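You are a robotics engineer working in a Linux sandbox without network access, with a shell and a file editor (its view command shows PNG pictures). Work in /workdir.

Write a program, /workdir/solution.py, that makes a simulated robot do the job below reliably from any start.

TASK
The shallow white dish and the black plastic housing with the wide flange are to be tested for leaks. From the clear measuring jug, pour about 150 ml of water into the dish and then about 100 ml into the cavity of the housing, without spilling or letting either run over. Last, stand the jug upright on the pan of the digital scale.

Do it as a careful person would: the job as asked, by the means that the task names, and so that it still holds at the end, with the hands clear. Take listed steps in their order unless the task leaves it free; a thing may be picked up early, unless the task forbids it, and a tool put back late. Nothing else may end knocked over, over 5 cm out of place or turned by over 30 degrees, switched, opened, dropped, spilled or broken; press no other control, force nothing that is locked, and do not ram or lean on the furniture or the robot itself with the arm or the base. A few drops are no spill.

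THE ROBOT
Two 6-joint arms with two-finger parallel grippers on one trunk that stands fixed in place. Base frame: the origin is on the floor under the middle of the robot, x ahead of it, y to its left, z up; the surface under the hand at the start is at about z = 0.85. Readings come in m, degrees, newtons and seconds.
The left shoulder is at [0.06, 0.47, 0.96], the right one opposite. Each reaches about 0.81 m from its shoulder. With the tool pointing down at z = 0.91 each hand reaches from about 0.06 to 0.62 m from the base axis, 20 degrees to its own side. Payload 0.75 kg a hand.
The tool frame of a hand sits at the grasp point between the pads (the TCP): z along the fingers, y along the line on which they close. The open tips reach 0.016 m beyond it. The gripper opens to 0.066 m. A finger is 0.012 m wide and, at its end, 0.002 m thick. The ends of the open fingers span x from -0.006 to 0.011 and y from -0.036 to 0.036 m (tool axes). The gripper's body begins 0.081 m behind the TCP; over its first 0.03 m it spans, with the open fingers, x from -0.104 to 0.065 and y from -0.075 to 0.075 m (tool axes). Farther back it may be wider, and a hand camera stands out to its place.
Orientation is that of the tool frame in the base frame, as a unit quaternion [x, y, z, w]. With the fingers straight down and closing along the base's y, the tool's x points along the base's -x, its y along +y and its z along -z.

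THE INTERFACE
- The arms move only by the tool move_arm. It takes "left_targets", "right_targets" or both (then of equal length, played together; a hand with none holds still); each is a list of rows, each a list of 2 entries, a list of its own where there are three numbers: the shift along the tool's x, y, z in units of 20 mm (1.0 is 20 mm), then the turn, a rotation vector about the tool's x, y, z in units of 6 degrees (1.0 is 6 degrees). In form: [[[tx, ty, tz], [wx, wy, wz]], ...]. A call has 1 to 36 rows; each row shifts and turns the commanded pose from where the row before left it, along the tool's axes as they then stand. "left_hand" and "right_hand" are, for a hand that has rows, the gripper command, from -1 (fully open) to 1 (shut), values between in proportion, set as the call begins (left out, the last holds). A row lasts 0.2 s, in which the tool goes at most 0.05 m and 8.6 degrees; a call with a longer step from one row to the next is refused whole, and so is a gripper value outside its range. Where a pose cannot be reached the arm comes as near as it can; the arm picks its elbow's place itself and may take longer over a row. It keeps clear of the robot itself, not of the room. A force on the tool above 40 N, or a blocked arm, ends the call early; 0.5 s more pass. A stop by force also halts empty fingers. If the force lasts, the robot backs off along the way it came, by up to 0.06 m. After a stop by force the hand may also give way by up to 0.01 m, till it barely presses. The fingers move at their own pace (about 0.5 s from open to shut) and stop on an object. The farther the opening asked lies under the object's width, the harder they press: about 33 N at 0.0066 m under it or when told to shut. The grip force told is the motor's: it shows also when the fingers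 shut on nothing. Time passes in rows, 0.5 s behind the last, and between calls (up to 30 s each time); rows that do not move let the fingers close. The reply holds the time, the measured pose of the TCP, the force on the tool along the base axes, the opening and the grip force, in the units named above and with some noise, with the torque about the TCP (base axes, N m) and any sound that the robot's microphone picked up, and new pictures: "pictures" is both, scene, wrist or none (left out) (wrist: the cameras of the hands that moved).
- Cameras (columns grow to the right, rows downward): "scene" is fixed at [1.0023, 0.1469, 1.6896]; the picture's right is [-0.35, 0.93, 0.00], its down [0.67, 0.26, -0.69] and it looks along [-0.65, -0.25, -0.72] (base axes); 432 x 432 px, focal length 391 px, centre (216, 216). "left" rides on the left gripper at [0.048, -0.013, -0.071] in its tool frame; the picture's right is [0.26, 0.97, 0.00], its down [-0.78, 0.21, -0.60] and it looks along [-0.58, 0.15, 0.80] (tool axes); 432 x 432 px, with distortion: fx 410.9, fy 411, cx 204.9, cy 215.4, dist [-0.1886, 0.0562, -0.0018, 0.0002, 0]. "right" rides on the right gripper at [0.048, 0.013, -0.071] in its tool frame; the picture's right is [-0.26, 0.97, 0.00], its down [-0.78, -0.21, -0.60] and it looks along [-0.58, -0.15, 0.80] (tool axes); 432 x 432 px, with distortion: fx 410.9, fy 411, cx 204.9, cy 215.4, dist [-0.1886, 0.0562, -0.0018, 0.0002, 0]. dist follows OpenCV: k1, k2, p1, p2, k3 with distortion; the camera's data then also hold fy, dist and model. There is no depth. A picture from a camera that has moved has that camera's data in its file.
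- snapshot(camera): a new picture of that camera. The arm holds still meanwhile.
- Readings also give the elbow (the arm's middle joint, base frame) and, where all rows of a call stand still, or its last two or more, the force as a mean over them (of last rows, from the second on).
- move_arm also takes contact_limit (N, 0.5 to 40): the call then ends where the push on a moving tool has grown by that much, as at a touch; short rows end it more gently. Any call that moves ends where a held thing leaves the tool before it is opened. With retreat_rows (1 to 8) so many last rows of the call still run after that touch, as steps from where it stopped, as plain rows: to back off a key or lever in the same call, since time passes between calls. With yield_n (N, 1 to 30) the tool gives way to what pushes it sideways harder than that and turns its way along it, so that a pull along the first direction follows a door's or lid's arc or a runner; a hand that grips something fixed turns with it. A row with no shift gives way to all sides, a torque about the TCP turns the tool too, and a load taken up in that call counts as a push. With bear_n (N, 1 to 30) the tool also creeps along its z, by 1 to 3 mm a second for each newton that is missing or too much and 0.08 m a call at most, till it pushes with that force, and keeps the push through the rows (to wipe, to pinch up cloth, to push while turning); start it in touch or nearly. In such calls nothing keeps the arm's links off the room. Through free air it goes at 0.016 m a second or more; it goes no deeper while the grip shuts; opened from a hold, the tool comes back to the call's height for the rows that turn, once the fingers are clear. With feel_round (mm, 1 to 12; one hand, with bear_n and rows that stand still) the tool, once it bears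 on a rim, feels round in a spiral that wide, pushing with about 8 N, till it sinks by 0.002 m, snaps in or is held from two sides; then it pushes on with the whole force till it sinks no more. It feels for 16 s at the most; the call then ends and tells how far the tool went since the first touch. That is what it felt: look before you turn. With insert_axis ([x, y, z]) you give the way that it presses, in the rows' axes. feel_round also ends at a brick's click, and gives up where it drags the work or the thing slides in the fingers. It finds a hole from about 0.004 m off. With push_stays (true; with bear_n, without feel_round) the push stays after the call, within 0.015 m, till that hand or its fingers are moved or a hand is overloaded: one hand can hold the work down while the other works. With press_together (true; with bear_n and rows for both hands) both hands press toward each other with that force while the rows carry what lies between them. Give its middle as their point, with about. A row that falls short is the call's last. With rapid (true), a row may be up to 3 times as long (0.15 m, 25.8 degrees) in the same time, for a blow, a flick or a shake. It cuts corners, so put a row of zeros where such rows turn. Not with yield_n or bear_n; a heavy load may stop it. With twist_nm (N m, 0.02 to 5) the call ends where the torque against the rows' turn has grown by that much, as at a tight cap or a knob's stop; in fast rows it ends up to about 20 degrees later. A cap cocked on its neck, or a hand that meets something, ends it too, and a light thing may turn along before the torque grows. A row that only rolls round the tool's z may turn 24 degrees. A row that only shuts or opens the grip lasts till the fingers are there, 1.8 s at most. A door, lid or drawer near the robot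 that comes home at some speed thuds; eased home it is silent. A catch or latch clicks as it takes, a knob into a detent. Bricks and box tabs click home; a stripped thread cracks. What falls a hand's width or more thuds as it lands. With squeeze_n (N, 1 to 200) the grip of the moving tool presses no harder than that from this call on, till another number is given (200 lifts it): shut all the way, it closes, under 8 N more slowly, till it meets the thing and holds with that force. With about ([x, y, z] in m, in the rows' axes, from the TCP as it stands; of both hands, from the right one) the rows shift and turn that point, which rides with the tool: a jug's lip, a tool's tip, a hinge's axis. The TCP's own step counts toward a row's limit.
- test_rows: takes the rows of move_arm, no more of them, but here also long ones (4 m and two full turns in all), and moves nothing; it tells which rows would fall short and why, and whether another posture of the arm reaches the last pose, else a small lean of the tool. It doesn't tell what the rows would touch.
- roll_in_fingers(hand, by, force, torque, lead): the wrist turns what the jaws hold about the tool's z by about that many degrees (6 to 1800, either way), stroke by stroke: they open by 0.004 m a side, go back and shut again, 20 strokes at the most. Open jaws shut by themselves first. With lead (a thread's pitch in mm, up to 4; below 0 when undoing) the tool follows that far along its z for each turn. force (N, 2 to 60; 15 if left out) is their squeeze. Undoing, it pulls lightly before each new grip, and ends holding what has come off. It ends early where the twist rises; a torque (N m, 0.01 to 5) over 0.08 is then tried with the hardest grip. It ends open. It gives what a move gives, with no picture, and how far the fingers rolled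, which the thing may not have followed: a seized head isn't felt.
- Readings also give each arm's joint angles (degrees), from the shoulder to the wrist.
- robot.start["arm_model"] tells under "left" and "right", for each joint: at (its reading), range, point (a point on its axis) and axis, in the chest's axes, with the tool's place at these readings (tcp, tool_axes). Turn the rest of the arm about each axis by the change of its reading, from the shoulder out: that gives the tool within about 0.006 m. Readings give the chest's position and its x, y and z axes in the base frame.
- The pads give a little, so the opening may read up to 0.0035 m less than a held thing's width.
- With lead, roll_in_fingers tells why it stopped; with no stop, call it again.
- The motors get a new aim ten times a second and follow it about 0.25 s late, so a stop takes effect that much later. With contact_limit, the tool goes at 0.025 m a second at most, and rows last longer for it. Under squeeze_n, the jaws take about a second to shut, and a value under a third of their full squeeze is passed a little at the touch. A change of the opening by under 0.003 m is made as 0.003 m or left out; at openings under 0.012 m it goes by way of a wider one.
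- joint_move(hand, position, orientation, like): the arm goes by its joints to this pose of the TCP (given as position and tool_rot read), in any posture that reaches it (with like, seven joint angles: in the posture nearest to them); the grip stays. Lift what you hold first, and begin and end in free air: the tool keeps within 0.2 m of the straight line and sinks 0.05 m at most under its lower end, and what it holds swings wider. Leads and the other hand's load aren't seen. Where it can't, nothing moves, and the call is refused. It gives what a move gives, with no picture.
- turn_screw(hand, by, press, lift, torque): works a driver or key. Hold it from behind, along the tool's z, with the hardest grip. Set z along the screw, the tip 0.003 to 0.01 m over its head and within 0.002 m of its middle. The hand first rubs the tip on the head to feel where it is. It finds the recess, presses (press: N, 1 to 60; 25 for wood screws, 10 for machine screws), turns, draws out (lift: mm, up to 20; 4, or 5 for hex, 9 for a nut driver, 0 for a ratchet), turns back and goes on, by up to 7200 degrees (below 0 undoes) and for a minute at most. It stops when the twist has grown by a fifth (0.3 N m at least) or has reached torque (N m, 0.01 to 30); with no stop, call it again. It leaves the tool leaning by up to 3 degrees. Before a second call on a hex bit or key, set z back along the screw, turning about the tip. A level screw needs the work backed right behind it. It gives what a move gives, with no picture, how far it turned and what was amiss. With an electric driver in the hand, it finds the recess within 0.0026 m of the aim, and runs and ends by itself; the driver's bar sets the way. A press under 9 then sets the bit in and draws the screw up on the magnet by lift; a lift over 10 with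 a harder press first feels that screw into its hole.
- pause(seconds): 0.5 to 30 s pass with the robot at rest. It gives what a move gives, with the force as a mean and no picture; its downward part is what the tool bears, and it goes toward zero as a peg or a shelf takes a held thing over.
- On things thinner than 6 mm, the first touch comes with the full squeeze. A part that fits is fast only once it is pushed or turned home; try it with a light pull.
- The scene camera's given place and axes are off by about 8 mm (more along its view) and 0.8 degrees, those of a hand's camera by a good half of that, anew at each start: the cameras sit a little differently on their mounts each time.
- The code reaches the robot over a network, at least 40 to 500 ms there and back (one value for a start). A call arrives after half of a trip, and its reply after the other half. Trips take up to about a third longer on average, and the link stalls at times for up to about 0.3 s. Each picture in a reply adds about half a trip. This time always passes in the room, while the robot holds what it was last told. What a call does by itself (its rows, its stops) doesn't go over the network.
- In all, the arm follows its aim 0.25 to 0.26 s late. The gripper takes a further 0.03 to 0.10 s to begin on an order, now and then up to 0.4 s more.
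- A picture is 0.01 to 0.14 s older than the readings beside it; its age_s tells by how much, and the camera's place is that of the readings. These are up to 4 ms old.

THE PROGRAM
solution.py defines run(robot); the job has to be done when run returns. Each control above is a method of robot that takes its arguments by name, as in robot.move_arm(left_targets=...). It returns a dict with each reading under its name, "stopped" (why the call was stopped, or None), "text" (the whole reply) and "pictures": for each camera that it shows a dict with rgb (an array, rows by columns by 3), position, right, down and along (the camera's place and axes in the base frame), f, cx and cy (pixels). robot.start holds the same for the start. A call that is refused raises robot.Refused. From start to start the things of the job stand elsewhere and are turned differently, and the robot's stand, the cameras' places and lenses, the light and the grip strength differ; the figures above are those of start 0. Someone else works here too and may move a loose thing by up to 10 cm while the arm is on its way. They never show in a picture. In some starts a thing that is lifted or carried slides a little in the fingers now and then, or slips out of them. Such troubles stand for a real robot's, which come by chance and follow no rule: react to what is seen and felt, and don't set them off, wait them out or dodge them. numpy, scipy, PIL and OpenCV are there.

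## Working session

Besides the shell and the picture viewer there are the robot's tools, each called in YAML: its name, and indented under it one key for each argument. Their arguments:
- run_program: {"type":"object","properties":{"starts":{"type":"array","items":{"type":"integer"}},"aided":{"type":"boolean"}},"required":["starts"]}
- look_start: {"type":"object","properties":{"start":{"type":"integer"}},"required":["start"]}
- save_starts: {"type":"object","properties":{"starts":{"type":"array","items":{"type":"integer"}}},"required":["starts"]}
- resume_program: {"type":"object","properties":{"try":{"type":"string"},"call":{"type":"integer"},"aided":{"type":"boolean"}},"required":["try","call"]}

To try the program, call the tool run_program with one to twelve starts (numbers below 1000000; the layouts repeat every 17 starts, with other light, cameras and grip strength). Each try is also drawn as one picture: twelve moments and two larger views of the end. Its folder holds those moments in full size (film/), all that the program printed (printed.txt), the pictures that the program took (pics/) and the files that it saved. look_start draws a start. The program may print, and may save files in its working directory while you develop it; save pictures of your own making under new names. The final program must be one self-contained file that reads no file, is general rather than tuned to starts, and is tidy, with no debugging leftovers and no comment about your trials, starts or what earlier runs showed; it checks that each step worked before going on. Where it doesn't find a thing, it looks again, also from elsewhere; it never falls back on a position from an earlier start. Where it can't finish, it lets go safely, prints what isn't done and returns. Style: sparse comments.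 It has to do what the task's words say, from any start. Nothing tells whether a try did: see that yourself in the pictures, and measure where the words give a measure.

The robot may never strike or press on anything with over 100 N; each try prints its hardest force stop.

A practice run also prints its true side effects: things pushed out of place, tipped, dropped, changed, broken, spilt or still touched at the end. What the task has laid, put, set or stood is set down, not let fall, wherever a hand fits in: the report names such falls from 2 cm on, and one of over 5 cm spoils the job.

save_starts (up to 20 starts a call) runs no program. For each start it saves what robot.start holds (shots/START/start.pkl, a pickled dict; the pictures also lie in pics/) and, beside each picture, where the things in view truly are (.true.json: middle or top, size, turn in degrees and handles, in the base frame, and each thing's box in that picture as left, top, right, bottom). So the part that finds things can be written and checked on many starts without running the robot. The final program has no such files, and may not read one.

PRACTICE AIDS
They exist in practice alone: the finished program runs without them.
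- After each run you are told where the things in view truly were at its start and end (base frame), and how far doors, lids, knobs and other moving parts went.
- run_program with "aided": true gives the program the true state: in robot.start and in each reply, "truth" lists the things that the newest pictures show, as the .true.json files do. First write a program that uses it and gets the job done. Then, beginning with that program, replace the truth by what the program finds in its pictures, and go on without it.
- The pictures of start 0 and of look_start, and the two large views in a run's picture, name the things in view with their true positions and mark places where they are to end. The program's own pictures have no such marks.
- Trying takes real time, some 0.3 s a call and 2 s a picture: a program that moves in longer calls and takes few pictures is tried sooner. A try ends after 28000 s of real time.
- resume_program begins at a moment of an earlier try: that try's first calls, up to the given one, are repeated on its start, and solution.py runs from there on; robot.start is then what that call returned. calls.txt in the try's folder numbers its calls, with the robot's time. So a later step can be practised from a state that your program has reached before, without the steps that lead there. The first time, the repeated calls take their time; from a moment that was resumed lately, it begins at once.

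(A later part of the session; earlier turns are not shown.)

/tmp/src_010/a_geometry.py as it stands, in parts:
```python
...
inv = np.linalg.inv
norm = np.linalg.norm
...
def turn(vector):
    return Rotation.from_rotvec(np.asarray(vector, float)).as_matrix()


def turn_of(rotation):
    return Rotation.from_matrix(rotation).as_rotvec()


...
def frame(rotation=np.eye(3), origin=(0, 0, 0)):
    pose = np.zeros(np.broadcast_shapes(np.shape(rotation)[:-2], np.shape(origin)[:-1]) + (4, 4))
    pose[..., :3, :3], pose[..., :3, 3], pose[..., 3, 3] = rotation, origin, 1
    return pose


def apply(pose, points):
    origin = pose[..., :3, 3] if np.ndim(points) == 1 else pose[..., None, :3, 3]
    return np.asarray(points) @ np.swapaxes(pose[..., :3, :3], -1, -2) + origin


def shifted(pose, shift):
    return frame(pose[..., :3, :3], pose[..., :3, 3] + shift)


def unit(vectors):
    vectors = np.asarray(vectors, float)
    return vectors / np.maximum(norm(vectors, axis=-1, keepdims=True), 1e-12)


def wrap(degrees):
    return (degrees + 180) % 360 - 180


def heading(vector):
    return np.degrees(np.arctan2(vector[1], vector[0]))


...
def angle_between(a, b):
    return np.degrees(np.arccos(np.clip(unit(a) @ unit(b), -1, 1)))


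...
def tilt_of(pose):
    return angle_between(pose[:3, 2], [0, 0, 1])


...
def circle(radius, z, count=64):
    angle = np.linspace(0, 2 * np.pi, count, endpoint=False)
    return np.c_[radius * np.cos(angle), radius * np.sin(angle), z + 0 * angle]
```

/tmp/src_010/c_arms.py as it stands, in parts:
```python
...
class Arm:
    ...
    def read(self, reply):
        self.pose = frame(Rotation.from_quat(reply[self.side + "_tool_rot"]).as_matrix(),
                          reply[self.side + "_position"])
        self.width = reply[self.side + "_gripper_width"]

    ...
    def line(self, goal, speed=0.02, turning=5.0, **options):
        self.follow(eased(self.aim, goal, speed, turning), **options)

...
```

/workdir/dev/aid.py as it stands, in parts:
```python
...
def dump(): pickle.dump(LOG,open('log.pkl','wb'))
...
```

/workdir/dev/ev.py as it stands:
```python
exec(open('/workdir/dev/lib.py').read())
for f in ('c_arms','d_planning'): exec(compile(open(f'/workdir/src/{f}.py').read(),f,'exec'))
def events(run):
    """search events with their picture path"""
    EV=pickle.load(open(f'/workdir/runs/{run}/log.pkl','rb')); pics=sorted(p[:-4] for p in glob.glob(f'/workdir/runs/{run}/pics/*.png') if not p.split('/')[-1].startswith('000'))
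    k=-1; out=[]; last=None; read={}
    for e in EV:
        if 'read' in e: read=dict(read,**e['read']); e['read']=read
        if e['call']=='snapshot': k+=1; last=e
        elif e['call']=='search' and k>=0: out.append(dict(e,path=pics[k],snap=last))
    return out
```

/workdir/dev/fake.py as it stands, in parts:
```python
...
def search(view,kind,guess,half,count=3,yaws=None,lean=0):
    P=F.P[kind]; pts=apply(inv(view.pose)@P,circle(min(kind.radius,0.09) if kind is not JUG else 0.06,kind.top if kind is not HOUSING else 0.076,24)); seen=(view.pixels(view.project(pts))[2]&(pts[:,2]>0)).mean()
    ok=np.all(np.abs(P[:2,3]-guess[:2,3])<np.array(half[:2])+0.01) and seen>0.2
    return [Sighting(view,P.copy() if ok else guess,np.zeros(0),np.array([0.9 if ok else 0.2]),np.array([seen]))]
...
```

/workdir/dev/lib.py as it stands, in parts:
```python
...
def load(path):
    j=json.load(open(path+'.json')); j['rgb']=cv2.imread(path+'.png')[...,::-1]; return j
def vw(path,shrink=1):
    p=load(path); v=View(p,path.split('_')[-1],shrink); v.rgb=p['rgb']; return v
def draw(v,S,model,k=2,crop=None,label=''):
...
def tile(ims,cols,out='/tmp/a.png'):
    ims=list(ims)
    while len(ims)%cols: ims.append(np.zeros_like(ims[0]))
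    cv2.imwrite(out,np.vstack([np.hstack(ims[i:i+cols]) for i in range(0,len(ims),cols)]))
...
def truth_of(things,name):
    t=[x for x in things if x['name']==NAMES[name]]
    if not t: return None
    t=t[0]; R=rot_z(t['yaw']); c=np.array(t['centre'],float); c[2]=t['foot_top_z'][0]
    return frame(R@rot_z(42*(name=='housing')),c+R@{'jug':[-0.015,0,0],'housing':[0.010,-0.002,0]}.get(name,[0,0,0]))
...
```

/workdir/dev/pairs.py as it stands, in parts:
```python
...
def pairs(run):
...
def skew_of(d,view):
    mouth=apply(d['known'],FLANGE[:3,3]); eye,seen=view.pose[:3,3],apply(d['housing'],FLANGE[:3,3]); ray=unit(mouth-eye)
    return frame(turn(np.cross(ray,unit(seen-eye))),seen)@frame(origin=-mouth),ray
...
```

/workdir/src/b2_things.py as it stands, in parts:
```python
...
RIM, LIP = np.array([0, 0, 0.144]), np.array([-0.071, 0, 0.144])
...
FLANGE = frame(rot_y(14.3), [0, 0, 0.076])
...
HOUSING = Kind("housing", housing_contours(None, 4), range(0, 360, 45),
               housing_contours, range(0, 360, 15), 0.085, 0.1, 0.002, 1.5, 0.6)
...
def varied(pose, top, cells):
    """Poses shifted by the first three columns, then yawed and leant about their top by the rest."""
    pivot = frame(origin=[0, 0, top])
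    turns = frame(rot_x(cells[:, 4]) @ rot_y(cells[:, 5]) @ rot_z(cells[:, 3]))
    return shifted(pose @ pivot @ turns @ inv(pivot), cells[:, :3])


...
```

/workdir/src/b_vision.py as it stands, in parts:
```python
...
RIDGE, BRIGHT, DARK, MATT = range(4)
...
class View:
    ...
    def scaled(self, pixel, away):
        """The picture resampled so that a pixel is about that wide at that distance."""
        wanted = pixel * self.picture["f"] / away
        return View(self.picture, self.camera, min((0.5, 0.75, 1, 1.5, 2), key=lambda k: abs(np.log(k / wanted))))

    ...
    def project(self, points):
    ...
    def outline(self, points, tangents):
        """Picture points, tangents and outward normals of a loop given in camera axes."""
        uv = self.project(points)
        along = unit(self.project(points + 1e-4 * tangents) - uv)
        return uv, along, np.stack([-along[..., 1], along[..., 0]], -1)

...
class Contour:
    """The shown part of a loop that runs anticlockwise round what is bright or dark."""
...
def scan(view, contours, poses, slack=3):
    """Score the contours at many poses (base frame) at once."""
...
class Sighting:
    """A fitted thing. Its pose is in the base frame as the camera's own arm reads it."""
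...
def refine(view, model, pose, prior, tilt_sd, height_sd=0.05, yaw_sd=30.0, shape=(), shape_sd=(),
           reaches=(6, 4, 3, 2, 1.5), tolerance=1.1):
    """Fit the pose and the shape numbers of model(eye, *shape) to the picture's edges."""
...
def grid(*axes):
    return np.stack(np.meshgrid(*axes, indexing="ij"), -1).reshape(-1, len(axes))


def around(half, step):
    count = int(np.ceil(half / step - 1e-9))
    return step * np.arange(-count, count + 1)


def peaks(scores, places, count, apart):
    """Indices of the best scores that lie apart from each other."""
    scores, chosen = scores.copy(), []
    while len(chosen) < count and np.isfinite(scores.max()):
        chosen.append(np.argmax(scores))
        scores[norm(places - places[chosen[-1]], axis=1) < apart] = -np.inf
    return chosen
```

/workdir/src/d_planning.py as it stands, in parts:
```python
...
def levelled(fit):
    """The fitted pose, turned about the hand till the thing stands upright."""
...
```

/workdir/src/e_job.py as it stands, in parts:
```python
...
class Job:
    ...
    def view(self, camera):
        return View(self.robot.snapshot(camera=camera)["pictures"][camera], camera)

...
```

```bash
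cd /workdir; cat > dev/tilted.py <<'E'
exec(open('/workdir/dev/ev.py').read())
from scipy.optimize import least_squares
UP=np.array([0,0,1.])
def things(T): return T['things'] if isinstance(T,dict) else T
def tj(T,J,tcp,g):
    t=[x for x in things(T) if x['name']=='measuring jug']
    if not t: return None
    t=t[0]; c=np.array(t['centre']); h=np.array(t['handles'][0])
    def pose(x): return frame(turn(x[:3])@J[:3,:3],J[:3,3]+x[3:])
    def res(x):
        P=pose(x); return np.r_[(apply(P,[0.015,0,0.072])-c)/0.0004,(apply(P,[0.095,0,0.080])-h)/0.0004,(tilt_of(P)-t['tilt'])/0.4,x[:3]/0.05,(apply(P,g)-tcp)/0.02]
    return pose(least_squares(res,np.zeros(6)).x)
def shots(run):
    """every picture with a tipped jug in hand"""
    EV=pickle.load(open(f'/workdir/runs/{run}/log.pkl','rb')); pics=sorted(p[:-4] for p in glob.glob(f'/workdir/runs/{run}/pics/*.png') if not p.split('/')[-1].startswith('000'))
    k=-1; read={}; out=[]; H=None; known=None
    for e in EV:
        if 'read' in e: read=dict(read,**e['read'])
        if e['call']=='snapshot':
            k+=1
            if not e['truth']: continue
            if truth_of(things(e['truth']),'housing') is not None: H=truth_of(things(e['truth']),'housing')
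            if e['hold']:
                h=e['hold'][0]; tool=frame(Rotation.from_quat(read[h+'_tool_rot']).as_matrix(),read[h+'_position']); J=tool@inv(e['grip'])
                T=tj(e['truth'],J,tool[:3,3],e['grip'][:3,3])
                if tilt_of(J)>40 and T is not None: out.append(dict(run=run,n=e['n'],path=pics[k],cam=pics[k].split('_')[-1],J=J,T=T,H=H,tool=tool,grip=e['grip'],hold=e['hold'],over=norm(apply(T,LIP)[:2]-H[:2,3])<0.08))
    return out
E
cat > /tmp/s1.py <<'E'
exec(open('/workdir/dev/tilted.py').read())
D=sum((shots(r) for r in ('011_start2','011_start5','011_start7','011_start4','010_start14','010_start1','009_start12','009_start5')),[])
print(len(D),sum(d['cam']=='scene' for d in D),sum(d['cam']=='scene' and d['over'] for d in D))
keep=[]
for d in D:
    v=vw(d['path']); g=frame(origin=d['H'][:3,3])
    f=search(v,HOUSING,g,(0.05,0.05,0) if d['cam']=='scene' else (0.06,0.06,0.04),2,lean=0 if d['cam']=='scene' else 5)[0]
    d['housing'],d['hq']=f.pose,f.quality
    n=f.pose[:3,:3]@FLANGE[:3,2]; nt=d['H'][:3,:3]@FLANGE[:3,2]
    if d['over']: print(d['run'],d['n'],d['cam'],'q %.2f normal err %.1f yaw err %.0f'%(f.quality,angle_between(n,nt),wrap(heading(n)-heading(nt))))
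pickle.dump(D,open('/tmp/tilted.pkl','wb'))
E
python3 /tmp/s1.py | awk 'NR==1 || $3=="scene" || NR%4==0'
```

```text
144 56 24
011_start2 101 scene q 0.99 normal err 0.4 yaw err -2
011_start2 107 right q 0.96 normal err 2.5 yaw err -10
011_start2 118 right q 0.91 normal err 1.8 yaw err -7
011_start2 141 scene q 0.99 normal err 0.5 yaw err -2
011_start2 145 right q 0.76 normal err 3.7 yaw err -6
011_start2 162 scene q 0.90 normal err 0.6 yaw err -2
011_start2 168 right q 0.72 normal err 3.4 yaw err -6
011_start5 145 scene q 0.95 normal err 0.3 yaw err 1
011_start5 155 right q 0.92 normal err 3.4 yaw err 1
011_start5 163 scene q 0.96 normal err 0.4 yaw err 2
011_start5 169 right q 0.91 normal err 3.0 yaw err -8
011_start5 192 scene q 0.96 normal err 0.5 yaw err 2
011_start5 196 right q 0.92 normal err 4.0 yaw err 2
011_start5 243 scene q 0.86 normal err 0.4 yaw err 1
011_start5 249 right q 0.90 normal err 4.1 yaw err 3
011_start5 263 scene q 0.86 normal err 0.2 yaw err -0
011_start7 100 scene q 0.98 normal err 1.0 yaw err 4
011_start7 112 right q 0.95 normal err 5.0 yaw err 20
011_start7 118 scene q 0.98 normal err 1.0 yaw err 4
011_start7 128 right q 0.93 normal err 5.1 yaw err 20
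011_start7 136 scene q 0.98 normal err 0.9 yaw err 4
011_start7 142 right q 0.92 normal err 5.7 yaw err 23
011_start7 193 scene q 0.98 normal err 0.9 yaw err 4
011_start7 197 right q 0.91 normal err 5.4 yaw err 19
011_start4 102 scene q 0.84 normal err 0.3 yaw err 1
011_start4 114 right q 0.94 normal err 1.4 yaw err -1
011_start4 138 scene q 0.85 normal err 0.3 yaw err 1
011_start4 142 right q 0.92 normal err 0.3 yaw err 1
011_start4 161 scene q 0.81 normal err 0.3 yaw err -1
011_start4 167 right q 0.62 normal err 7.6 yaw err 32
010_start14 149 scene q 0.67 normal err 1.4 yaw err 6
010_start14 152 right q 0.95 normal err 0.2 yaw err -0
010_start14 172 scene q 0.62 normal err 2.0 yaw err 8
010_start14 175 right q 0.95 normal err 0.3 yaw err 1
010_start14 194 scene q 0.74 normal err 0.6 yaw err 3
010_start14 197 right q 0.85 normal err 0.4 yaw err 0
010_start14 218 scene q 0.76 normal err 2.3 yaw err 9
010_start14 221 right q 0.83 normal err 0.2 yaw err 0
010_start14 240 scene q 0.76 normal err 1.5 yaw err 6
010_start14 243 right q 0.83 normal err 0.3 yaw err 0
010_start1 134 scene q 0.81 normal err 0.6 yaw err 1
010_start1 137 right q 0.94 normal err 1.6 yaw err -6
010_start1 159 scene q 0.58 normal err 0.4 yaw err 1
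010_start1 162 right q 0.84 normal err 2.2 yaw err 1
010_start1 183 scene q 0.54 normal err 1.5 yaw err 6
010_start1 186 right q 0.67 normal err 14.4 yaw err -45
010_start1 207 scene q 0.56 normal err 0.6 yaw err 2
010_start1 210 right q 0.68 normal err 14.6 yaw err -46
009_start12 159 right q 0.95 normal err 1.1 yaw err -2
009_start12 202 right q 0.91 normal err 3.3 yaw err 2
```

```bash
cd /workdir; cat > /tmp/sil.py <<'E'
exec(open('/workdir/dev/tilted.py').read())
Z0,PW=0.10,1.5
def shell(count=96):
    around_=circle(1,0,count); z=np.linspace(0,0.144,30)[:,None]
    radius=0.0505+0.0639*z+0.0116*np.exp(-(np.arccos(-around_[:,0])/0.3)**2)*np.clip((z-Z0)/(0.144-Z0),0,1)**PW
    points=around_*radius[...,None]+z[...,None]*UP
    return points,unit(np.cross(np.roll(points,-1,1)-np.roll(points,1,1),np.gradient(points,axis=0)))
SHELL,SN=shell()
class Edge:
    def __init__(s,points,tangents,kind,contrast): s.points,s.tangents,s.kind,s.contrast=points,tangents,kind,contrast
def glass(eye,contrast=0.05):
    facing=np.sum(SN*(eye-SHELL),-1); outside=facing>0
    rim,foot=SHELL[-1],SHELL[0]
    rows,cols=np.nonzero(outside!=np.roll(outside,-1,1)); nxt=(cols+1)%96
    share=(facing[rows,cols]/(facing[rows,cols]-facing[rows,nxt]))[:,None]
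    P=SHELL[rows,cols]*(1-share)+SHELL[rows,nxt]*share; N=SN[rows,cols]*(1-share)+SN[rows,nxt]*share
    convex=np.sum((SN[rows,nxt]-SN[rows,cols])*(SHELL[rows,nxt]-SHELL[rows,cols]),1)>0
    k=convex&(rows>0)&(rows<29)
    return [Contour(rim,BRIGHT,contrast,~outside[-1]),Contour(rim,DARK,contrast,outside[-1]),Contour(foot,BRIGHT,contrast,outside[0]),
            Edge(P[k],unit(np.cross(eye-P[k],N[k])),BRIGHT,contrast)]
def fix(eye,C):
    # the foot runs the other way round when seen from below
    return C
E
cat > /tmp/s2.py <<'E'
exec(open('/tmp/sil.py').read())
D=pickle.load(open('/tmp/tilted.pkl','rb'))
ims=[]
sel=[d for d in D if d['cam']=='scene' and d['over']][::4]+[d for d in D if d['cam']!='scene' and d['over']][::15]
for d in sel:
    v=vw(d['path']); m=apply(d['H'],FLANGE[:3,3]); seen=apply(d['housing'],FLANGE[:3,3])
    if d['cam']=='scene': seen=apply(levelled(Sighting(v,d['housing'],0,0,0)),FLANGE[:3,3]); R=np.eye(3)
    else: R=turn(np.cross(d['H'][:3,:3]@FLANGE[:3,2],d['housing'][:3,:3]@FLANGE[:3,2]))
    P=frame(R,seen)@shifted(d['T'],-m)
    k=4 if d['cam']=='scene' else 2
    im=draw(v,None,None,k); eye=apply(inv(P),v.pose[:3,3])
    for C,col in zip(glass(eye),((0,255,0),(0,0,255),(255,0,0),(0,255,255))):
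        if not len(C.points): continue
        X=inv(v.pose)@P; uv,al,nr=v.outline(apply(X,C.points),C.tangents@X[:3,:3].T)
        for p,n in zip(uv[::2],nr[::2]):
            a=(p+.5)*k-.5; cv2.circle(im,tuple(int(round(c*16)) for c in a),20,col,-1,cv2.LINE_AA,4); cv2.line(im,tuple(int(round(c*16)) for c in a),tuple(int(round(c*16)) for c in a+7*n),col,1,cv2.LINE_AA,4)
    c=(v.project(apply(inv(v.pose)@P,[-0.02,0,0.09]))*k).astype(int).clip(215,432*k-215); ims.append(im[c[1]-215:c[1]+215,c[0]-215:c[0]+215])
tile(ims[:12],4)
E
python3 /tmp/s2.py
```

```text
(no output)
```

View /tmp/a.png

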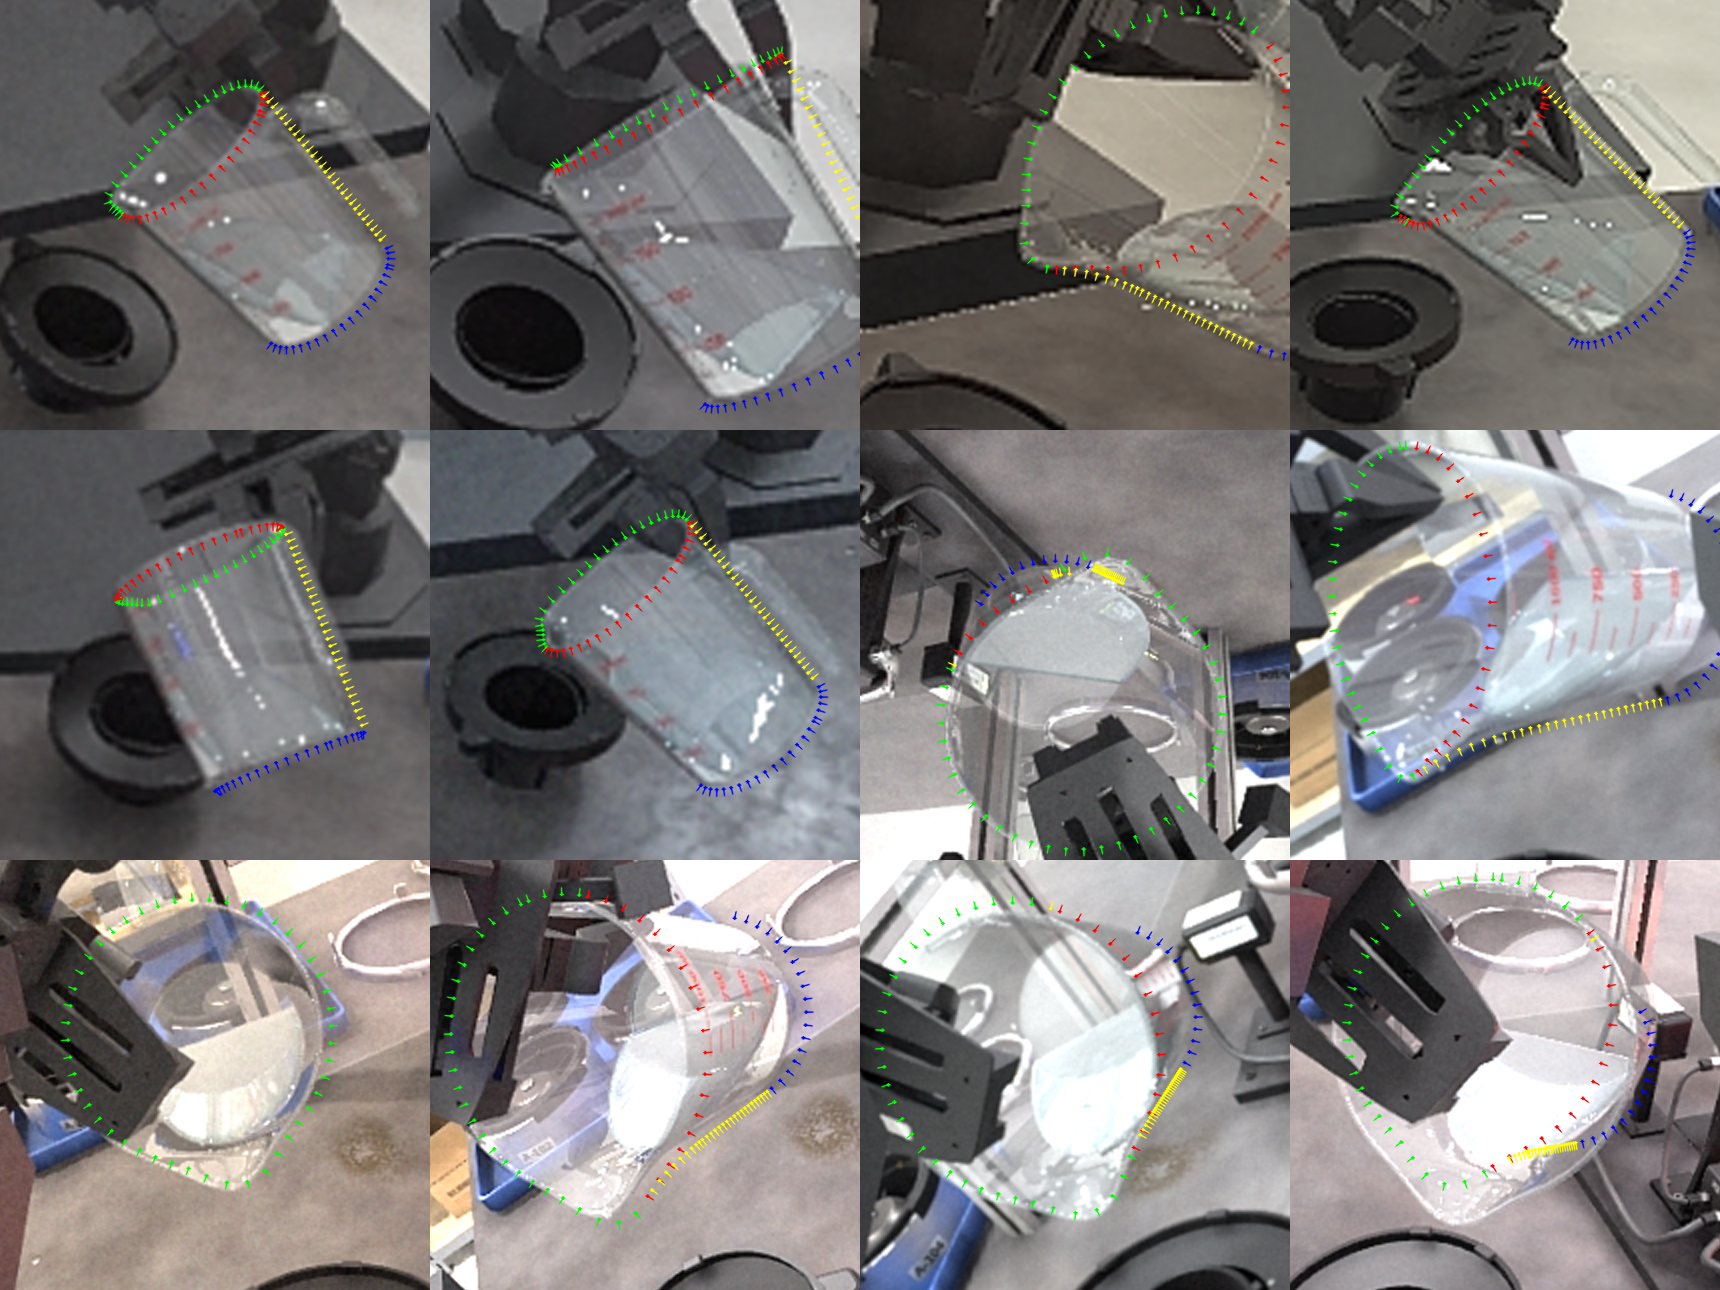

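```bash
cd /workdir; cat >> /tmp/sil.py <<'E'
def register(d,v):
    m=apply(d['H'],FLANGE[:3,3]); seen=apply(d['housing'],FLANGE[:3,3])
    if d['cam']=='scene': seen=apply(levelled(Sighting(v,d['housing'],0,0,0)),FLANGE[:3,3]); R=np.eye(3)
    else: R=turn(np.cross(d['H'][:3,:3]@FLANGE[:3,2],d['housing'][:3,:3]@FLANGE[:3,2]))
    return frame(R,seen)@frame(origin=-m)
def pooled(fit,model):
    n=np.array([len(c.points) for c in model(apply(inv(fit.pose),fit.view.pose[:3,3]))])*fit.seen
    return n@fit.support/n.sum()
def fit_tipped(view,guess,half,model,pixel=0.0014,count=4):
    eye=view.pose[:3,3]; away=norm(apply(guess,LIP)-eye); view=view.scaled(pixel,away); step=4*away/view.focal[0]
    cells=grid(around(half,step),around(half,step),around(0.025*(view.camera!='scene'),0.025),around(5,5),around(5,5),around(5,5))
    cells=cells[norm(cells[:,:2],axis=1)<half+step/2]; cells[:,:3]=cells[:,:3]@view.pose[:3,:3].T
    poses=varied(guess,0.1,cells); scores=scan(view,[c for c in model(apply(inv(guess),eye)) if len(c.points)],poses)
    out=[]
    for k in peaks(scores,apply(poses,LIP)@view.pose[:3,:2],count,0.009):
        f=refine(view,model,poses[k],frame(guess[:3,:3],poses[k][:3,3]),4.0,0.02,4.0,reaches=(5,4,3,2,1.5),tolerance=1.2)
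        f.q=pooled(f,model); f.s=scan(view,[c for c in model(apply(inv(f.pose),eye)) if len(c.points)],f.pose[None],1)[0]; out.append(f)
    return sorted(out,key=lambda f:-f.s)
E
cat > /tmp/s3.py <<'E'
exec(open('/tmp/sil.py').read())
np.set_printoptions(precision=0)
D=pickle.load(open('/tmp/tilted.pkl','rb'))
ims=[]
for d in [d for d in D if d['cam']=='scene' and d['over']]:
    v=vw(d['path']); sk=register(d,v); t=time.time()
    F=fit_tipped(v,sk@d['J'],0.055,glass); T=apply(sk@d['T'],LIP); r=unit(T-v.pose[:3,3]); side=unit(np.cross(r,UP)); A=np.array([side,np.cross(side,r),r])
    L=[apply(f.pose,LIP) for f in F]; riv=max([f.s for f,l in zip(F,L) if norm(A[:2]@(l-L[0]))>0.007],default=0)
    print(d['run'],d['n'],'front %.2f s %.2f q %.2f rival %.2f'%(-r@d['J'][:3,2],F[0].s,F[0].q,riv),1000*A@(L[0]-T),np.degrees(turn_of(inv(sk@d['T'])[:3,:3]@F[0].pose[:3,:3])),'%.1fs'%(time.time()-t))
    ims.append(draw(v,F[0],glass,3,280,'%s %d'%(d['run'][2:],d['n'])))
tile(ims,6)
E
python3 /tmp/s3.py
```

```text
011_start2 101 front 0.28 s 0.54 q 0.72 rival 0.00 [ 2.  3. 24.] [-2. -1. -1.] 1.0s
011_start2 141 front 0.23 s 0.52 q 0.68 rival 0.45 [ 2.  6. 36.] [-2. -0. -2.] 0.9s
011_start2 162 front 0.16 s 0.46 q 0.62 rival 0.43 [ 1.  8. 19.] [-3.  0. -2.] 0.8s
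011_start5 145 front -0.03 s 0.39 q 0.63 rival 0.34 [-6. -6. 11.] [ 4. -4. -2.] 0.9s
011_start5 163 front -0.01 s 0.40 q 0.38 rival 0.29 [-36. -49.  16.] [ 6. -8. -2.] 0.9s
011_start5 192 front -0.07 s 0.47 q 0.68 rival 0.37 [-4. -3. 23.] [ 4. -0. -2.] 0.9s
011_start5 243 front -0.09 s 0.36 q 0.63 rival 0.35 [-13. -10.  20.] [ 4.  1. -2.] 0.8s
011_start5 263 front -0.14 s 0.38 q 0.56 rival 0.37 [-14.  10.   9.] [ 7.  6. -2.] 1.0s
011_start7 100 front 0.75 s 0.26 q 0.43 rival 0.20 [ -6.   1. -32.] [-4.  0.  9.] 0.5s
011_start7 118 front 0.76 s 0.30 q 0.60 rival 0.23 [-5.  5. 44.] [-4. -2. -2.] 0.5s
011_start7 136 front 0.76 s 0.25 q 0.45 rival 0.25 [-14.  -1.  22.] [ 3. -2.  8.] 0.5s
011_start7 193 front 0.72 s 0.34 q 0.60 rival 0.21 [-3.  1. 30.] [-2.  0. -0.] 0.5s
011_start4 102 front 0.29 s 0.40 q 0.62 rival 0.00 [ 0. 10. 21.] [-1. -1. -3.] 0.8s
011_start4 138 front 0.23 s 0.43 q 0.69 rival 0.00 [ 1. 10. 22.] [-2. -1. -3.] 0.9s
011_start4 161 front 0.16 s 0.39 q 0.61 rival 0.00 [-1.  7. -4.] [-1.  0.  1.] 0.9s
010_start14 149 front -0.21 s 0.40 q 0.59 rival 0.31 [-1.  2.  5.] [-1. -0.  1.] 0.8s
010_start14 172 front -0.28 s 0.43 q 0.62 rival 0.00 [-2.  4. -8.] [-1.  0. -1.] 0.8s
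010_start14 194 front -0.37 s 0.40 q 0.59 rival 0.36 [-5.  0. -1.] [ 1. -1.  1.] 0.8s
010_start14 218 front -0.41 s 0.34 q 0.43 rival 0.00 [ -3.   3. -12.] [ 1. -1.  5.] 0.8s
010_start14 240 front -0.42 s 0.39 q 0.60 rival 0.00 [-1.  4. -1.] [-0.  0. -2.] 0.9s
010_start1 134 front 0.29 s 0.38 q 0.59 rival 0.00 [ 3.  4. 45.] [-1.  0. -1.] 0.8s
010_start1 159 front 0.21 s 0.45 q 0.65 rival 0.00 [ 1. -0. 43.] [1. 1. 2.] 0.8s
010_start1 183 front 0.12 s 0.45 q 0.64 rival 0.00 [ 2.  4. 65.] [ 1.  0. -1.] 0.8s
010_start1 207 front 0.11 s 0.45 q 0.71 rival 0.00 [ 1.  2. 62.] [1. 1. 1.] 0.8s
```

View /tmp/a.png

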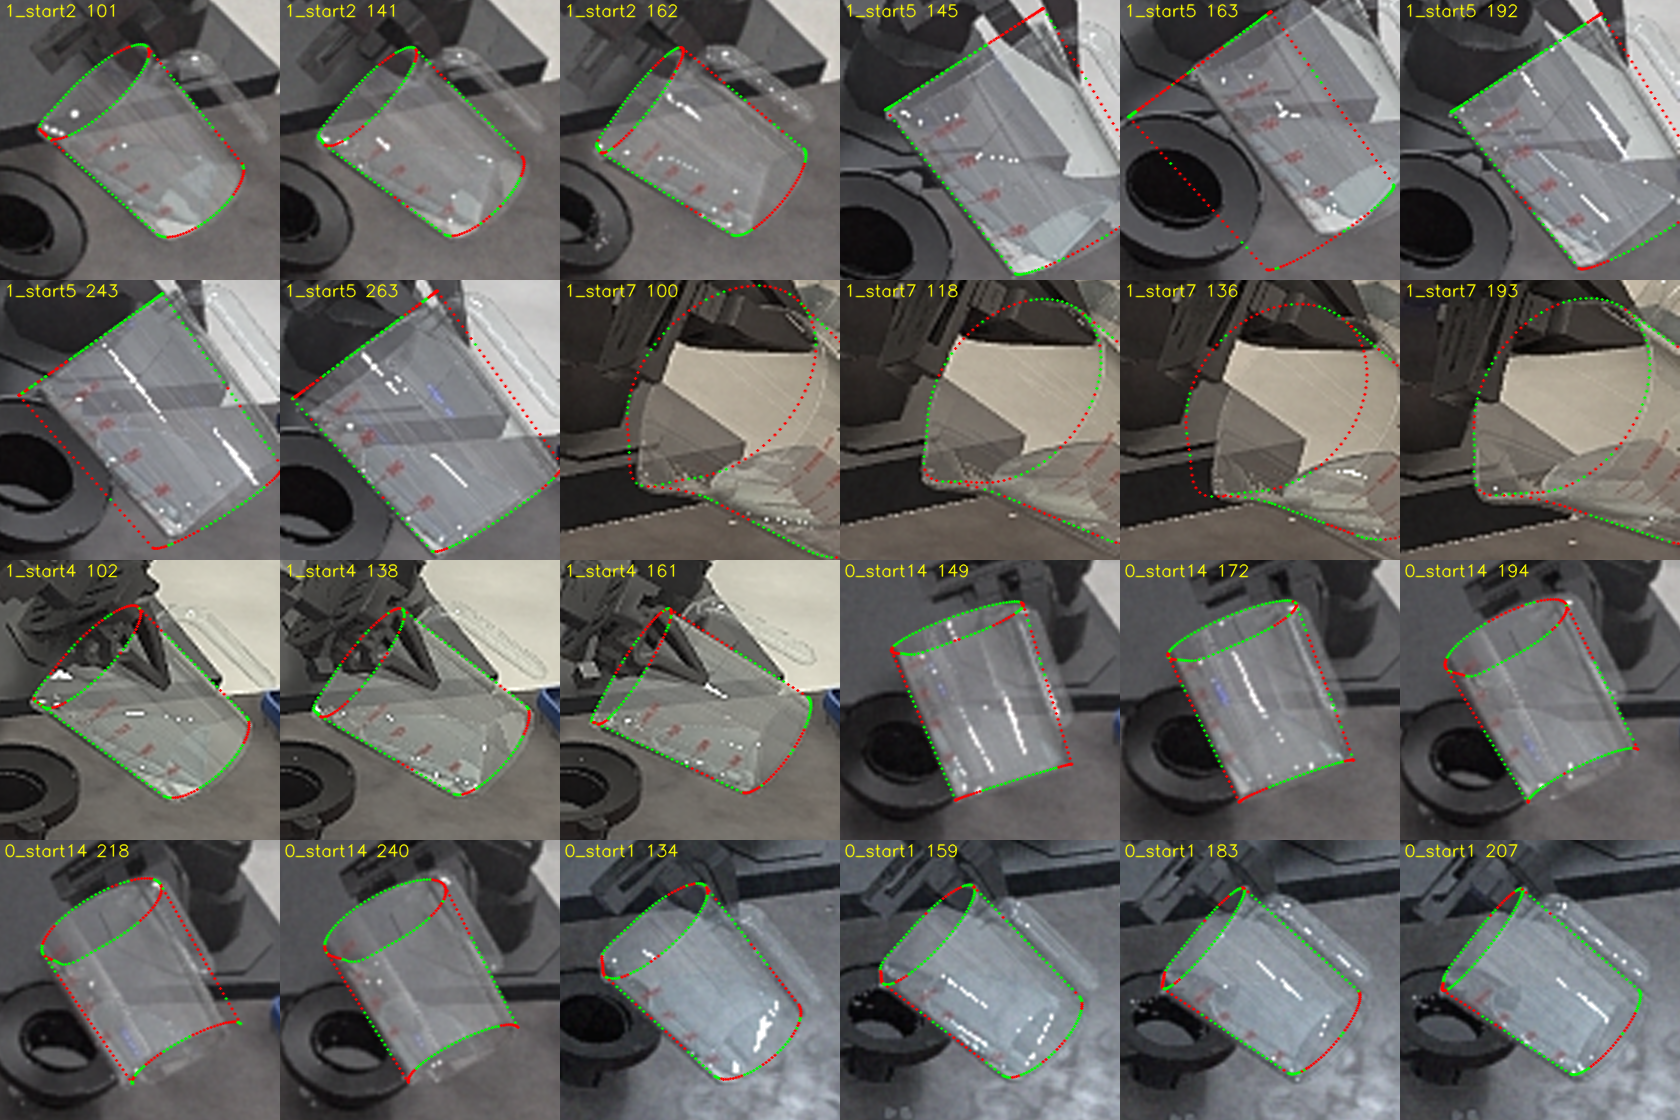

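```bash
cd /workdir; cat > /tmp/s4.py <<'E'
exec(open('/tmp/sil.py').read())
np.set_printoptions(precision=1)
D=pickle.load(open('/tmp/tilted.pkl','rb'))
def model(eye,top,foot,zt,zf,sp):
    out=glass(eye)
    for C in out:
        P=C.points.copy(); s=P[:,2]/0.144; rad=unit(P*[1,1,0]); spout=norm(P[:,:2],axis=1)-(0.0505+0.0639*P[:,2])
        C.points=P+rad*(top*s+foot*(1-s)+sp*spout/0.0116)[:,None]+np.outer(zt*s+zf*(1-s),UP)
    return out
R=[]
for d in [d for d in D if d['cam']=='scene' and d['over']]:
    v=vw(d['path']); sk=register(d,v); T=sk@d['T']; v=v.scaled(0.0014,norm(T[:3,3]-v.pose[:3,3]))
    ray=unit(T[:3,3]-v.pose[:3,3])
    # turn the frame so that height_sd acts along the ray
    Q=frame(turn(unit(np.cross(ray,-UP))*np.radians(angle_between(ray,-UP)))); v.pose=Q@v.pose
    f=refine(v,model,Q@T,Q@T,2.0,0.001,2.0,shape=[0]*5,shape_sd=[0.002,0.002,0.0002,0.002,0.002],reaches=(5,4,3,2,2,1.5),tolerance=1.2)
    print(d['run'],d['n'],1000*f.shape,'%.2f'%pooled(f,glass)); R.append(f.shape)
print(1000*np.median(R,0))
E
python3 /tmp/s4.py
```

```text
011_start2 101 [-3.1  0.1  0.  -0.6 -0.3] 0.76
011_start2 141 [-2.4 -1.   0.  -1.9  0.5] 0.73
011_start2 162 [-2.7 -2.3  0.  -1.7 -1.3] 0.76
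011_start5 145 [ 5.4 -3.2 -0.   3.1  0. ] 0.52
011_start5 163 [ 0.7 -1.  -0.   1.  -0. ] 0.50
011_start5 192 [ 2.7  2.5 -0.   4.7 -0. ] 0.71
011_start5 243 [ 1.7  2.8 -0.   4.7  0.1] 0.59
011_start5 263 [ 2.5  3.1 -0.   4.5  0.6] 0.79
011_start7 100 [-0.6 -1.   0.  -0.2  1.1] 0.48
011_start7 118 [-1.2 -0.6  0.  -0.1  2. ] 0.50
011_start7 136 [-0.3  0.8  0.  -0.1  1.1] 0.57
011_start7 193 [-2.6  0.2 -0.  -0.   0.2] 0.61
011_start4 102 [ 1.3  3.7 -0.   2.6 -0.1] 0.48
011_start4 138 [-1.2 -0.6  0.  -3.2 -0.8] 0.71
011_start4 161 [-0.9 -0.8  0.  -2.5  0.1] 0.70
010_start14 149 [-2.5  3.3  0.  -3.6  0.2] 0.64
010_start14 172 [ 0.6 -1.5  0.  -1.8 -0.6] 0.70
010_start14 194 [-3.5 -0.1  0.  -3.5  0. ] 0.65
010_start14 218 [-2.1 -1.6  0.  -2.4 -0.7] 0.69
010_start14 240 [-2.9 -1.2  0.  -3.   0.8] 0.71
010_start1 134 [-2.5 -5.1 -0.   1.   0.2] 0.61
010_start1 159 [-0.5 -4.1  0.  -1.   0.1] 0.60
010_start1 183 [-2.5 -5.   0.  -0.2  0.9] 0.69
010_start1 207 [-0.7 -4.5 -0.   0.1  0.5] 0.66
[-1.  -0.9  0.  -0.2  0.1]
```

```bash
cd /workdir; cat > /tmp/s5.py <<'E'
exec(open('/tmp/sil.py').read())
np.set_printoptions(precision=1)
D=pickle.load(open('/tmp/tilted.pkl','rb'))
ims=[]
for run,n in (('011_start2',118),('011_start5',269)):
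    d=min((d for d in D if d['run']==run and d['cam']!='scene'),key=lambda d:abs(d['n']-n)); v=vw(d['path']); sk=register(d,v)
    F=fit_tipped(v,sk@d['T'],0.02,glass,0.0009); f=F[0]; print(d['n'],f.q,f.s,1000*(apply(inv(v.pose)@f.pose,LIP)-apply(inv(v.pose)@sk@d['T'],LIP)))
    a=draw(v,f,glass,3.5*1,None) if 0 else None
    k=4; c=(v.project(apply(inv(v.pose)@f.pose,[-0.01,0,0.075]))*k).astype(int).clip(430,432*k-430)
    g=v.picture['rgb'][...,::-1].astype(np.float32); g=np.clip((g/np.percentile(g,80))**0.8*220,0,255).astype(np.uint8); g=cv2.resize(g,None,fx=k,fy=k,interpolation=cv2.INTER_CUBIC)
    h=g.copy()
    for C in glass(apply(inv(f.pose),v.pose[:3,3])):
        for p in v.project(apply(inv(v.pose)@f.pose,C.points)): cv2.circle(h,tuple(int(round(((x+.5)*k-.5)*16)) for x in p),24,(0,0,255),-1,cv2.LINE_AA,4)
    ims+=[x[c[1]-330:c[1]+330,c[0]-430:c[0]+430] for x in (g,h)]
tile(ims,2)
E
python3 /tmp/s5.py
```

```text
118 0.5540537968867243 0.3324182683771307 [ -5.3 -12.   24.9]
269 0.660948330842996 0.40966970764334043 [-4.4 -7.4 14.2]
```

View /tmp/a.png

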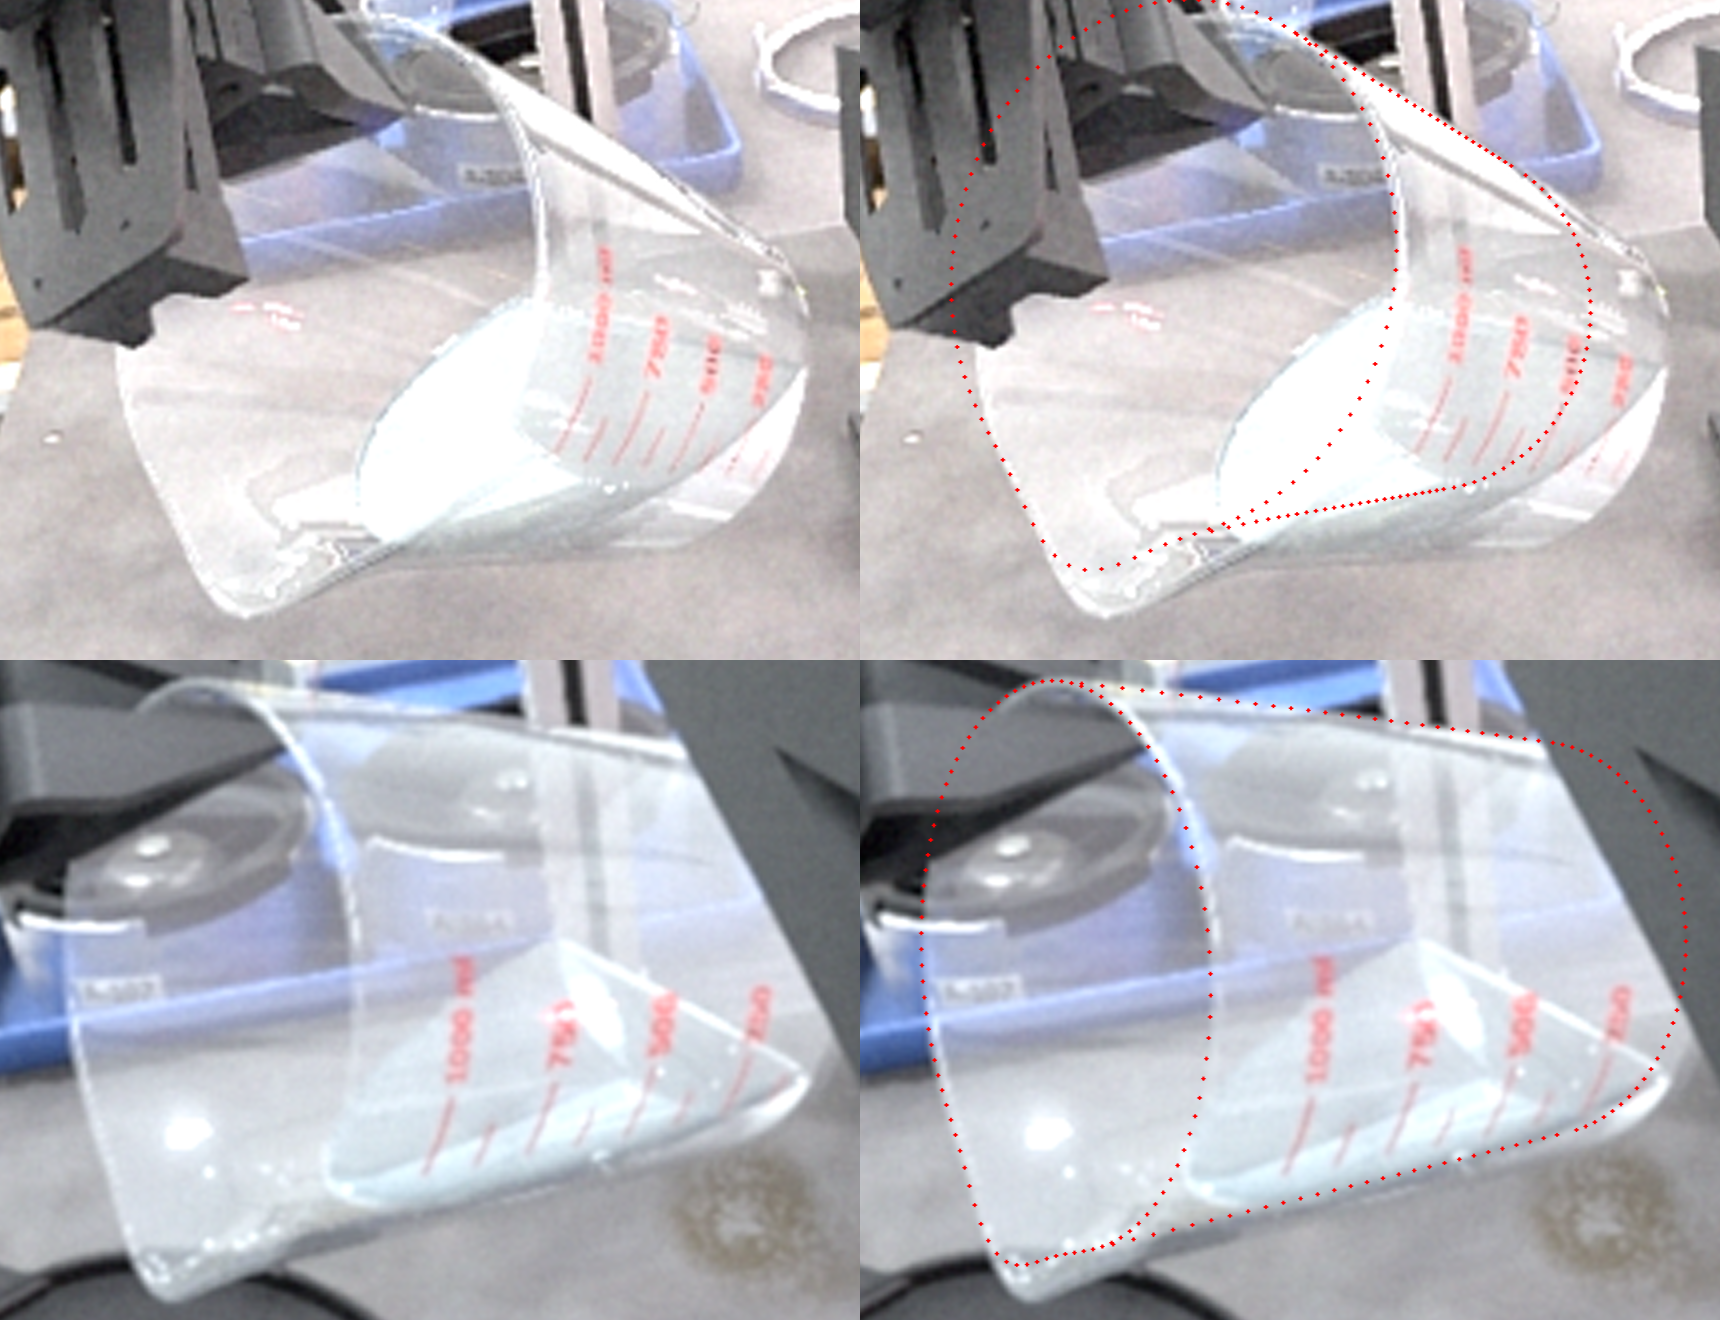

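```bash
cd /workdir; cat > /tmp/s6.py <<'E'
exec(open('/workdir/dev/pairs.py').read())
D=pickle.load(open('/tmp/lips.pkl','rb'))
ims=[]
for i in (0,2,4,7,9,12,15,17,19,21,23,24):
    d=D[i]; lo,hi=vw(d['paths'][d['lo']]),vw(d['paths'][1-d['lo']])
    A,B=(cv2.GaussianBlur(np.log(v.picture['rgb'].astype(np.float32)+20),(0,0),1.0) for v in (lo,hi))
    sk,ray=skew_of(d,lo); pt=apply(sk@d['jugs'][d['lo']],LIP); a,b=(v.project(apply(inv(v.pose),pt)) for v in (lo,hi))
    B=cv2.warpAffine(B,np.float32(np.c_[np.eye(2),a-b]),(432,432),flags=cv2.INTER_CUBIC,borderMode=cv2.BORDER_REPLICATE)
    E=A-B; off=np.median(E.reshape(-1,3),0); E-=off; M=norm(E,axis=2); n=np.median(M); print(i,np.round(off,3),round(float(n),4),np.round(a-b,2))
    im=np.clip(M/n/8*255,0,255).astype(np.uint8); im=cv2.cvtColor(im,cv2.COLOR_GRAY2BGR); im[...,0][E.sum(2)>0]//=2
    ims.append(im)
tile(ims,4)
E
python3 /tmp/s6.py
```

```text
0 [0.09 0.09 0.09] 0.0377 [-0.09 -0.91]
2 [0.067 0.066 0.067] 0.0384 [-0.03 -0.36]
4 [-0.035 -0.035 -0.035] 0.0345 [0.8  0.34]
7 [-0.088 -0.088 -0.088] 0.0437 [-2.78 -0.4 ]
9 [0.036 0.036 0.036] 0.0259 [ 0.4  -0.19]
12 [-0.021 -0.02  -0.02 ] 0.0336 [-0.35  0.34]
15 [0.029 0.029 0.029] 0.0326 [0.01 0.82]
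17 [0.027 0.027 0.027] 0.0365 [-0.15  0.83]
19 [0.088 0.088 0.088] 0.0662 [-0.27  1.2 ]
21 [-0.067 -0.067 -0.067] 0.0406 [0.07 0.92]
23 [0.06 0.06 0.06] 0.0533 [-0.16  1.3 ]
24 [-0.031 -0.03  -0.03 ] 0.0409 [-0.73  0.5 ]
```

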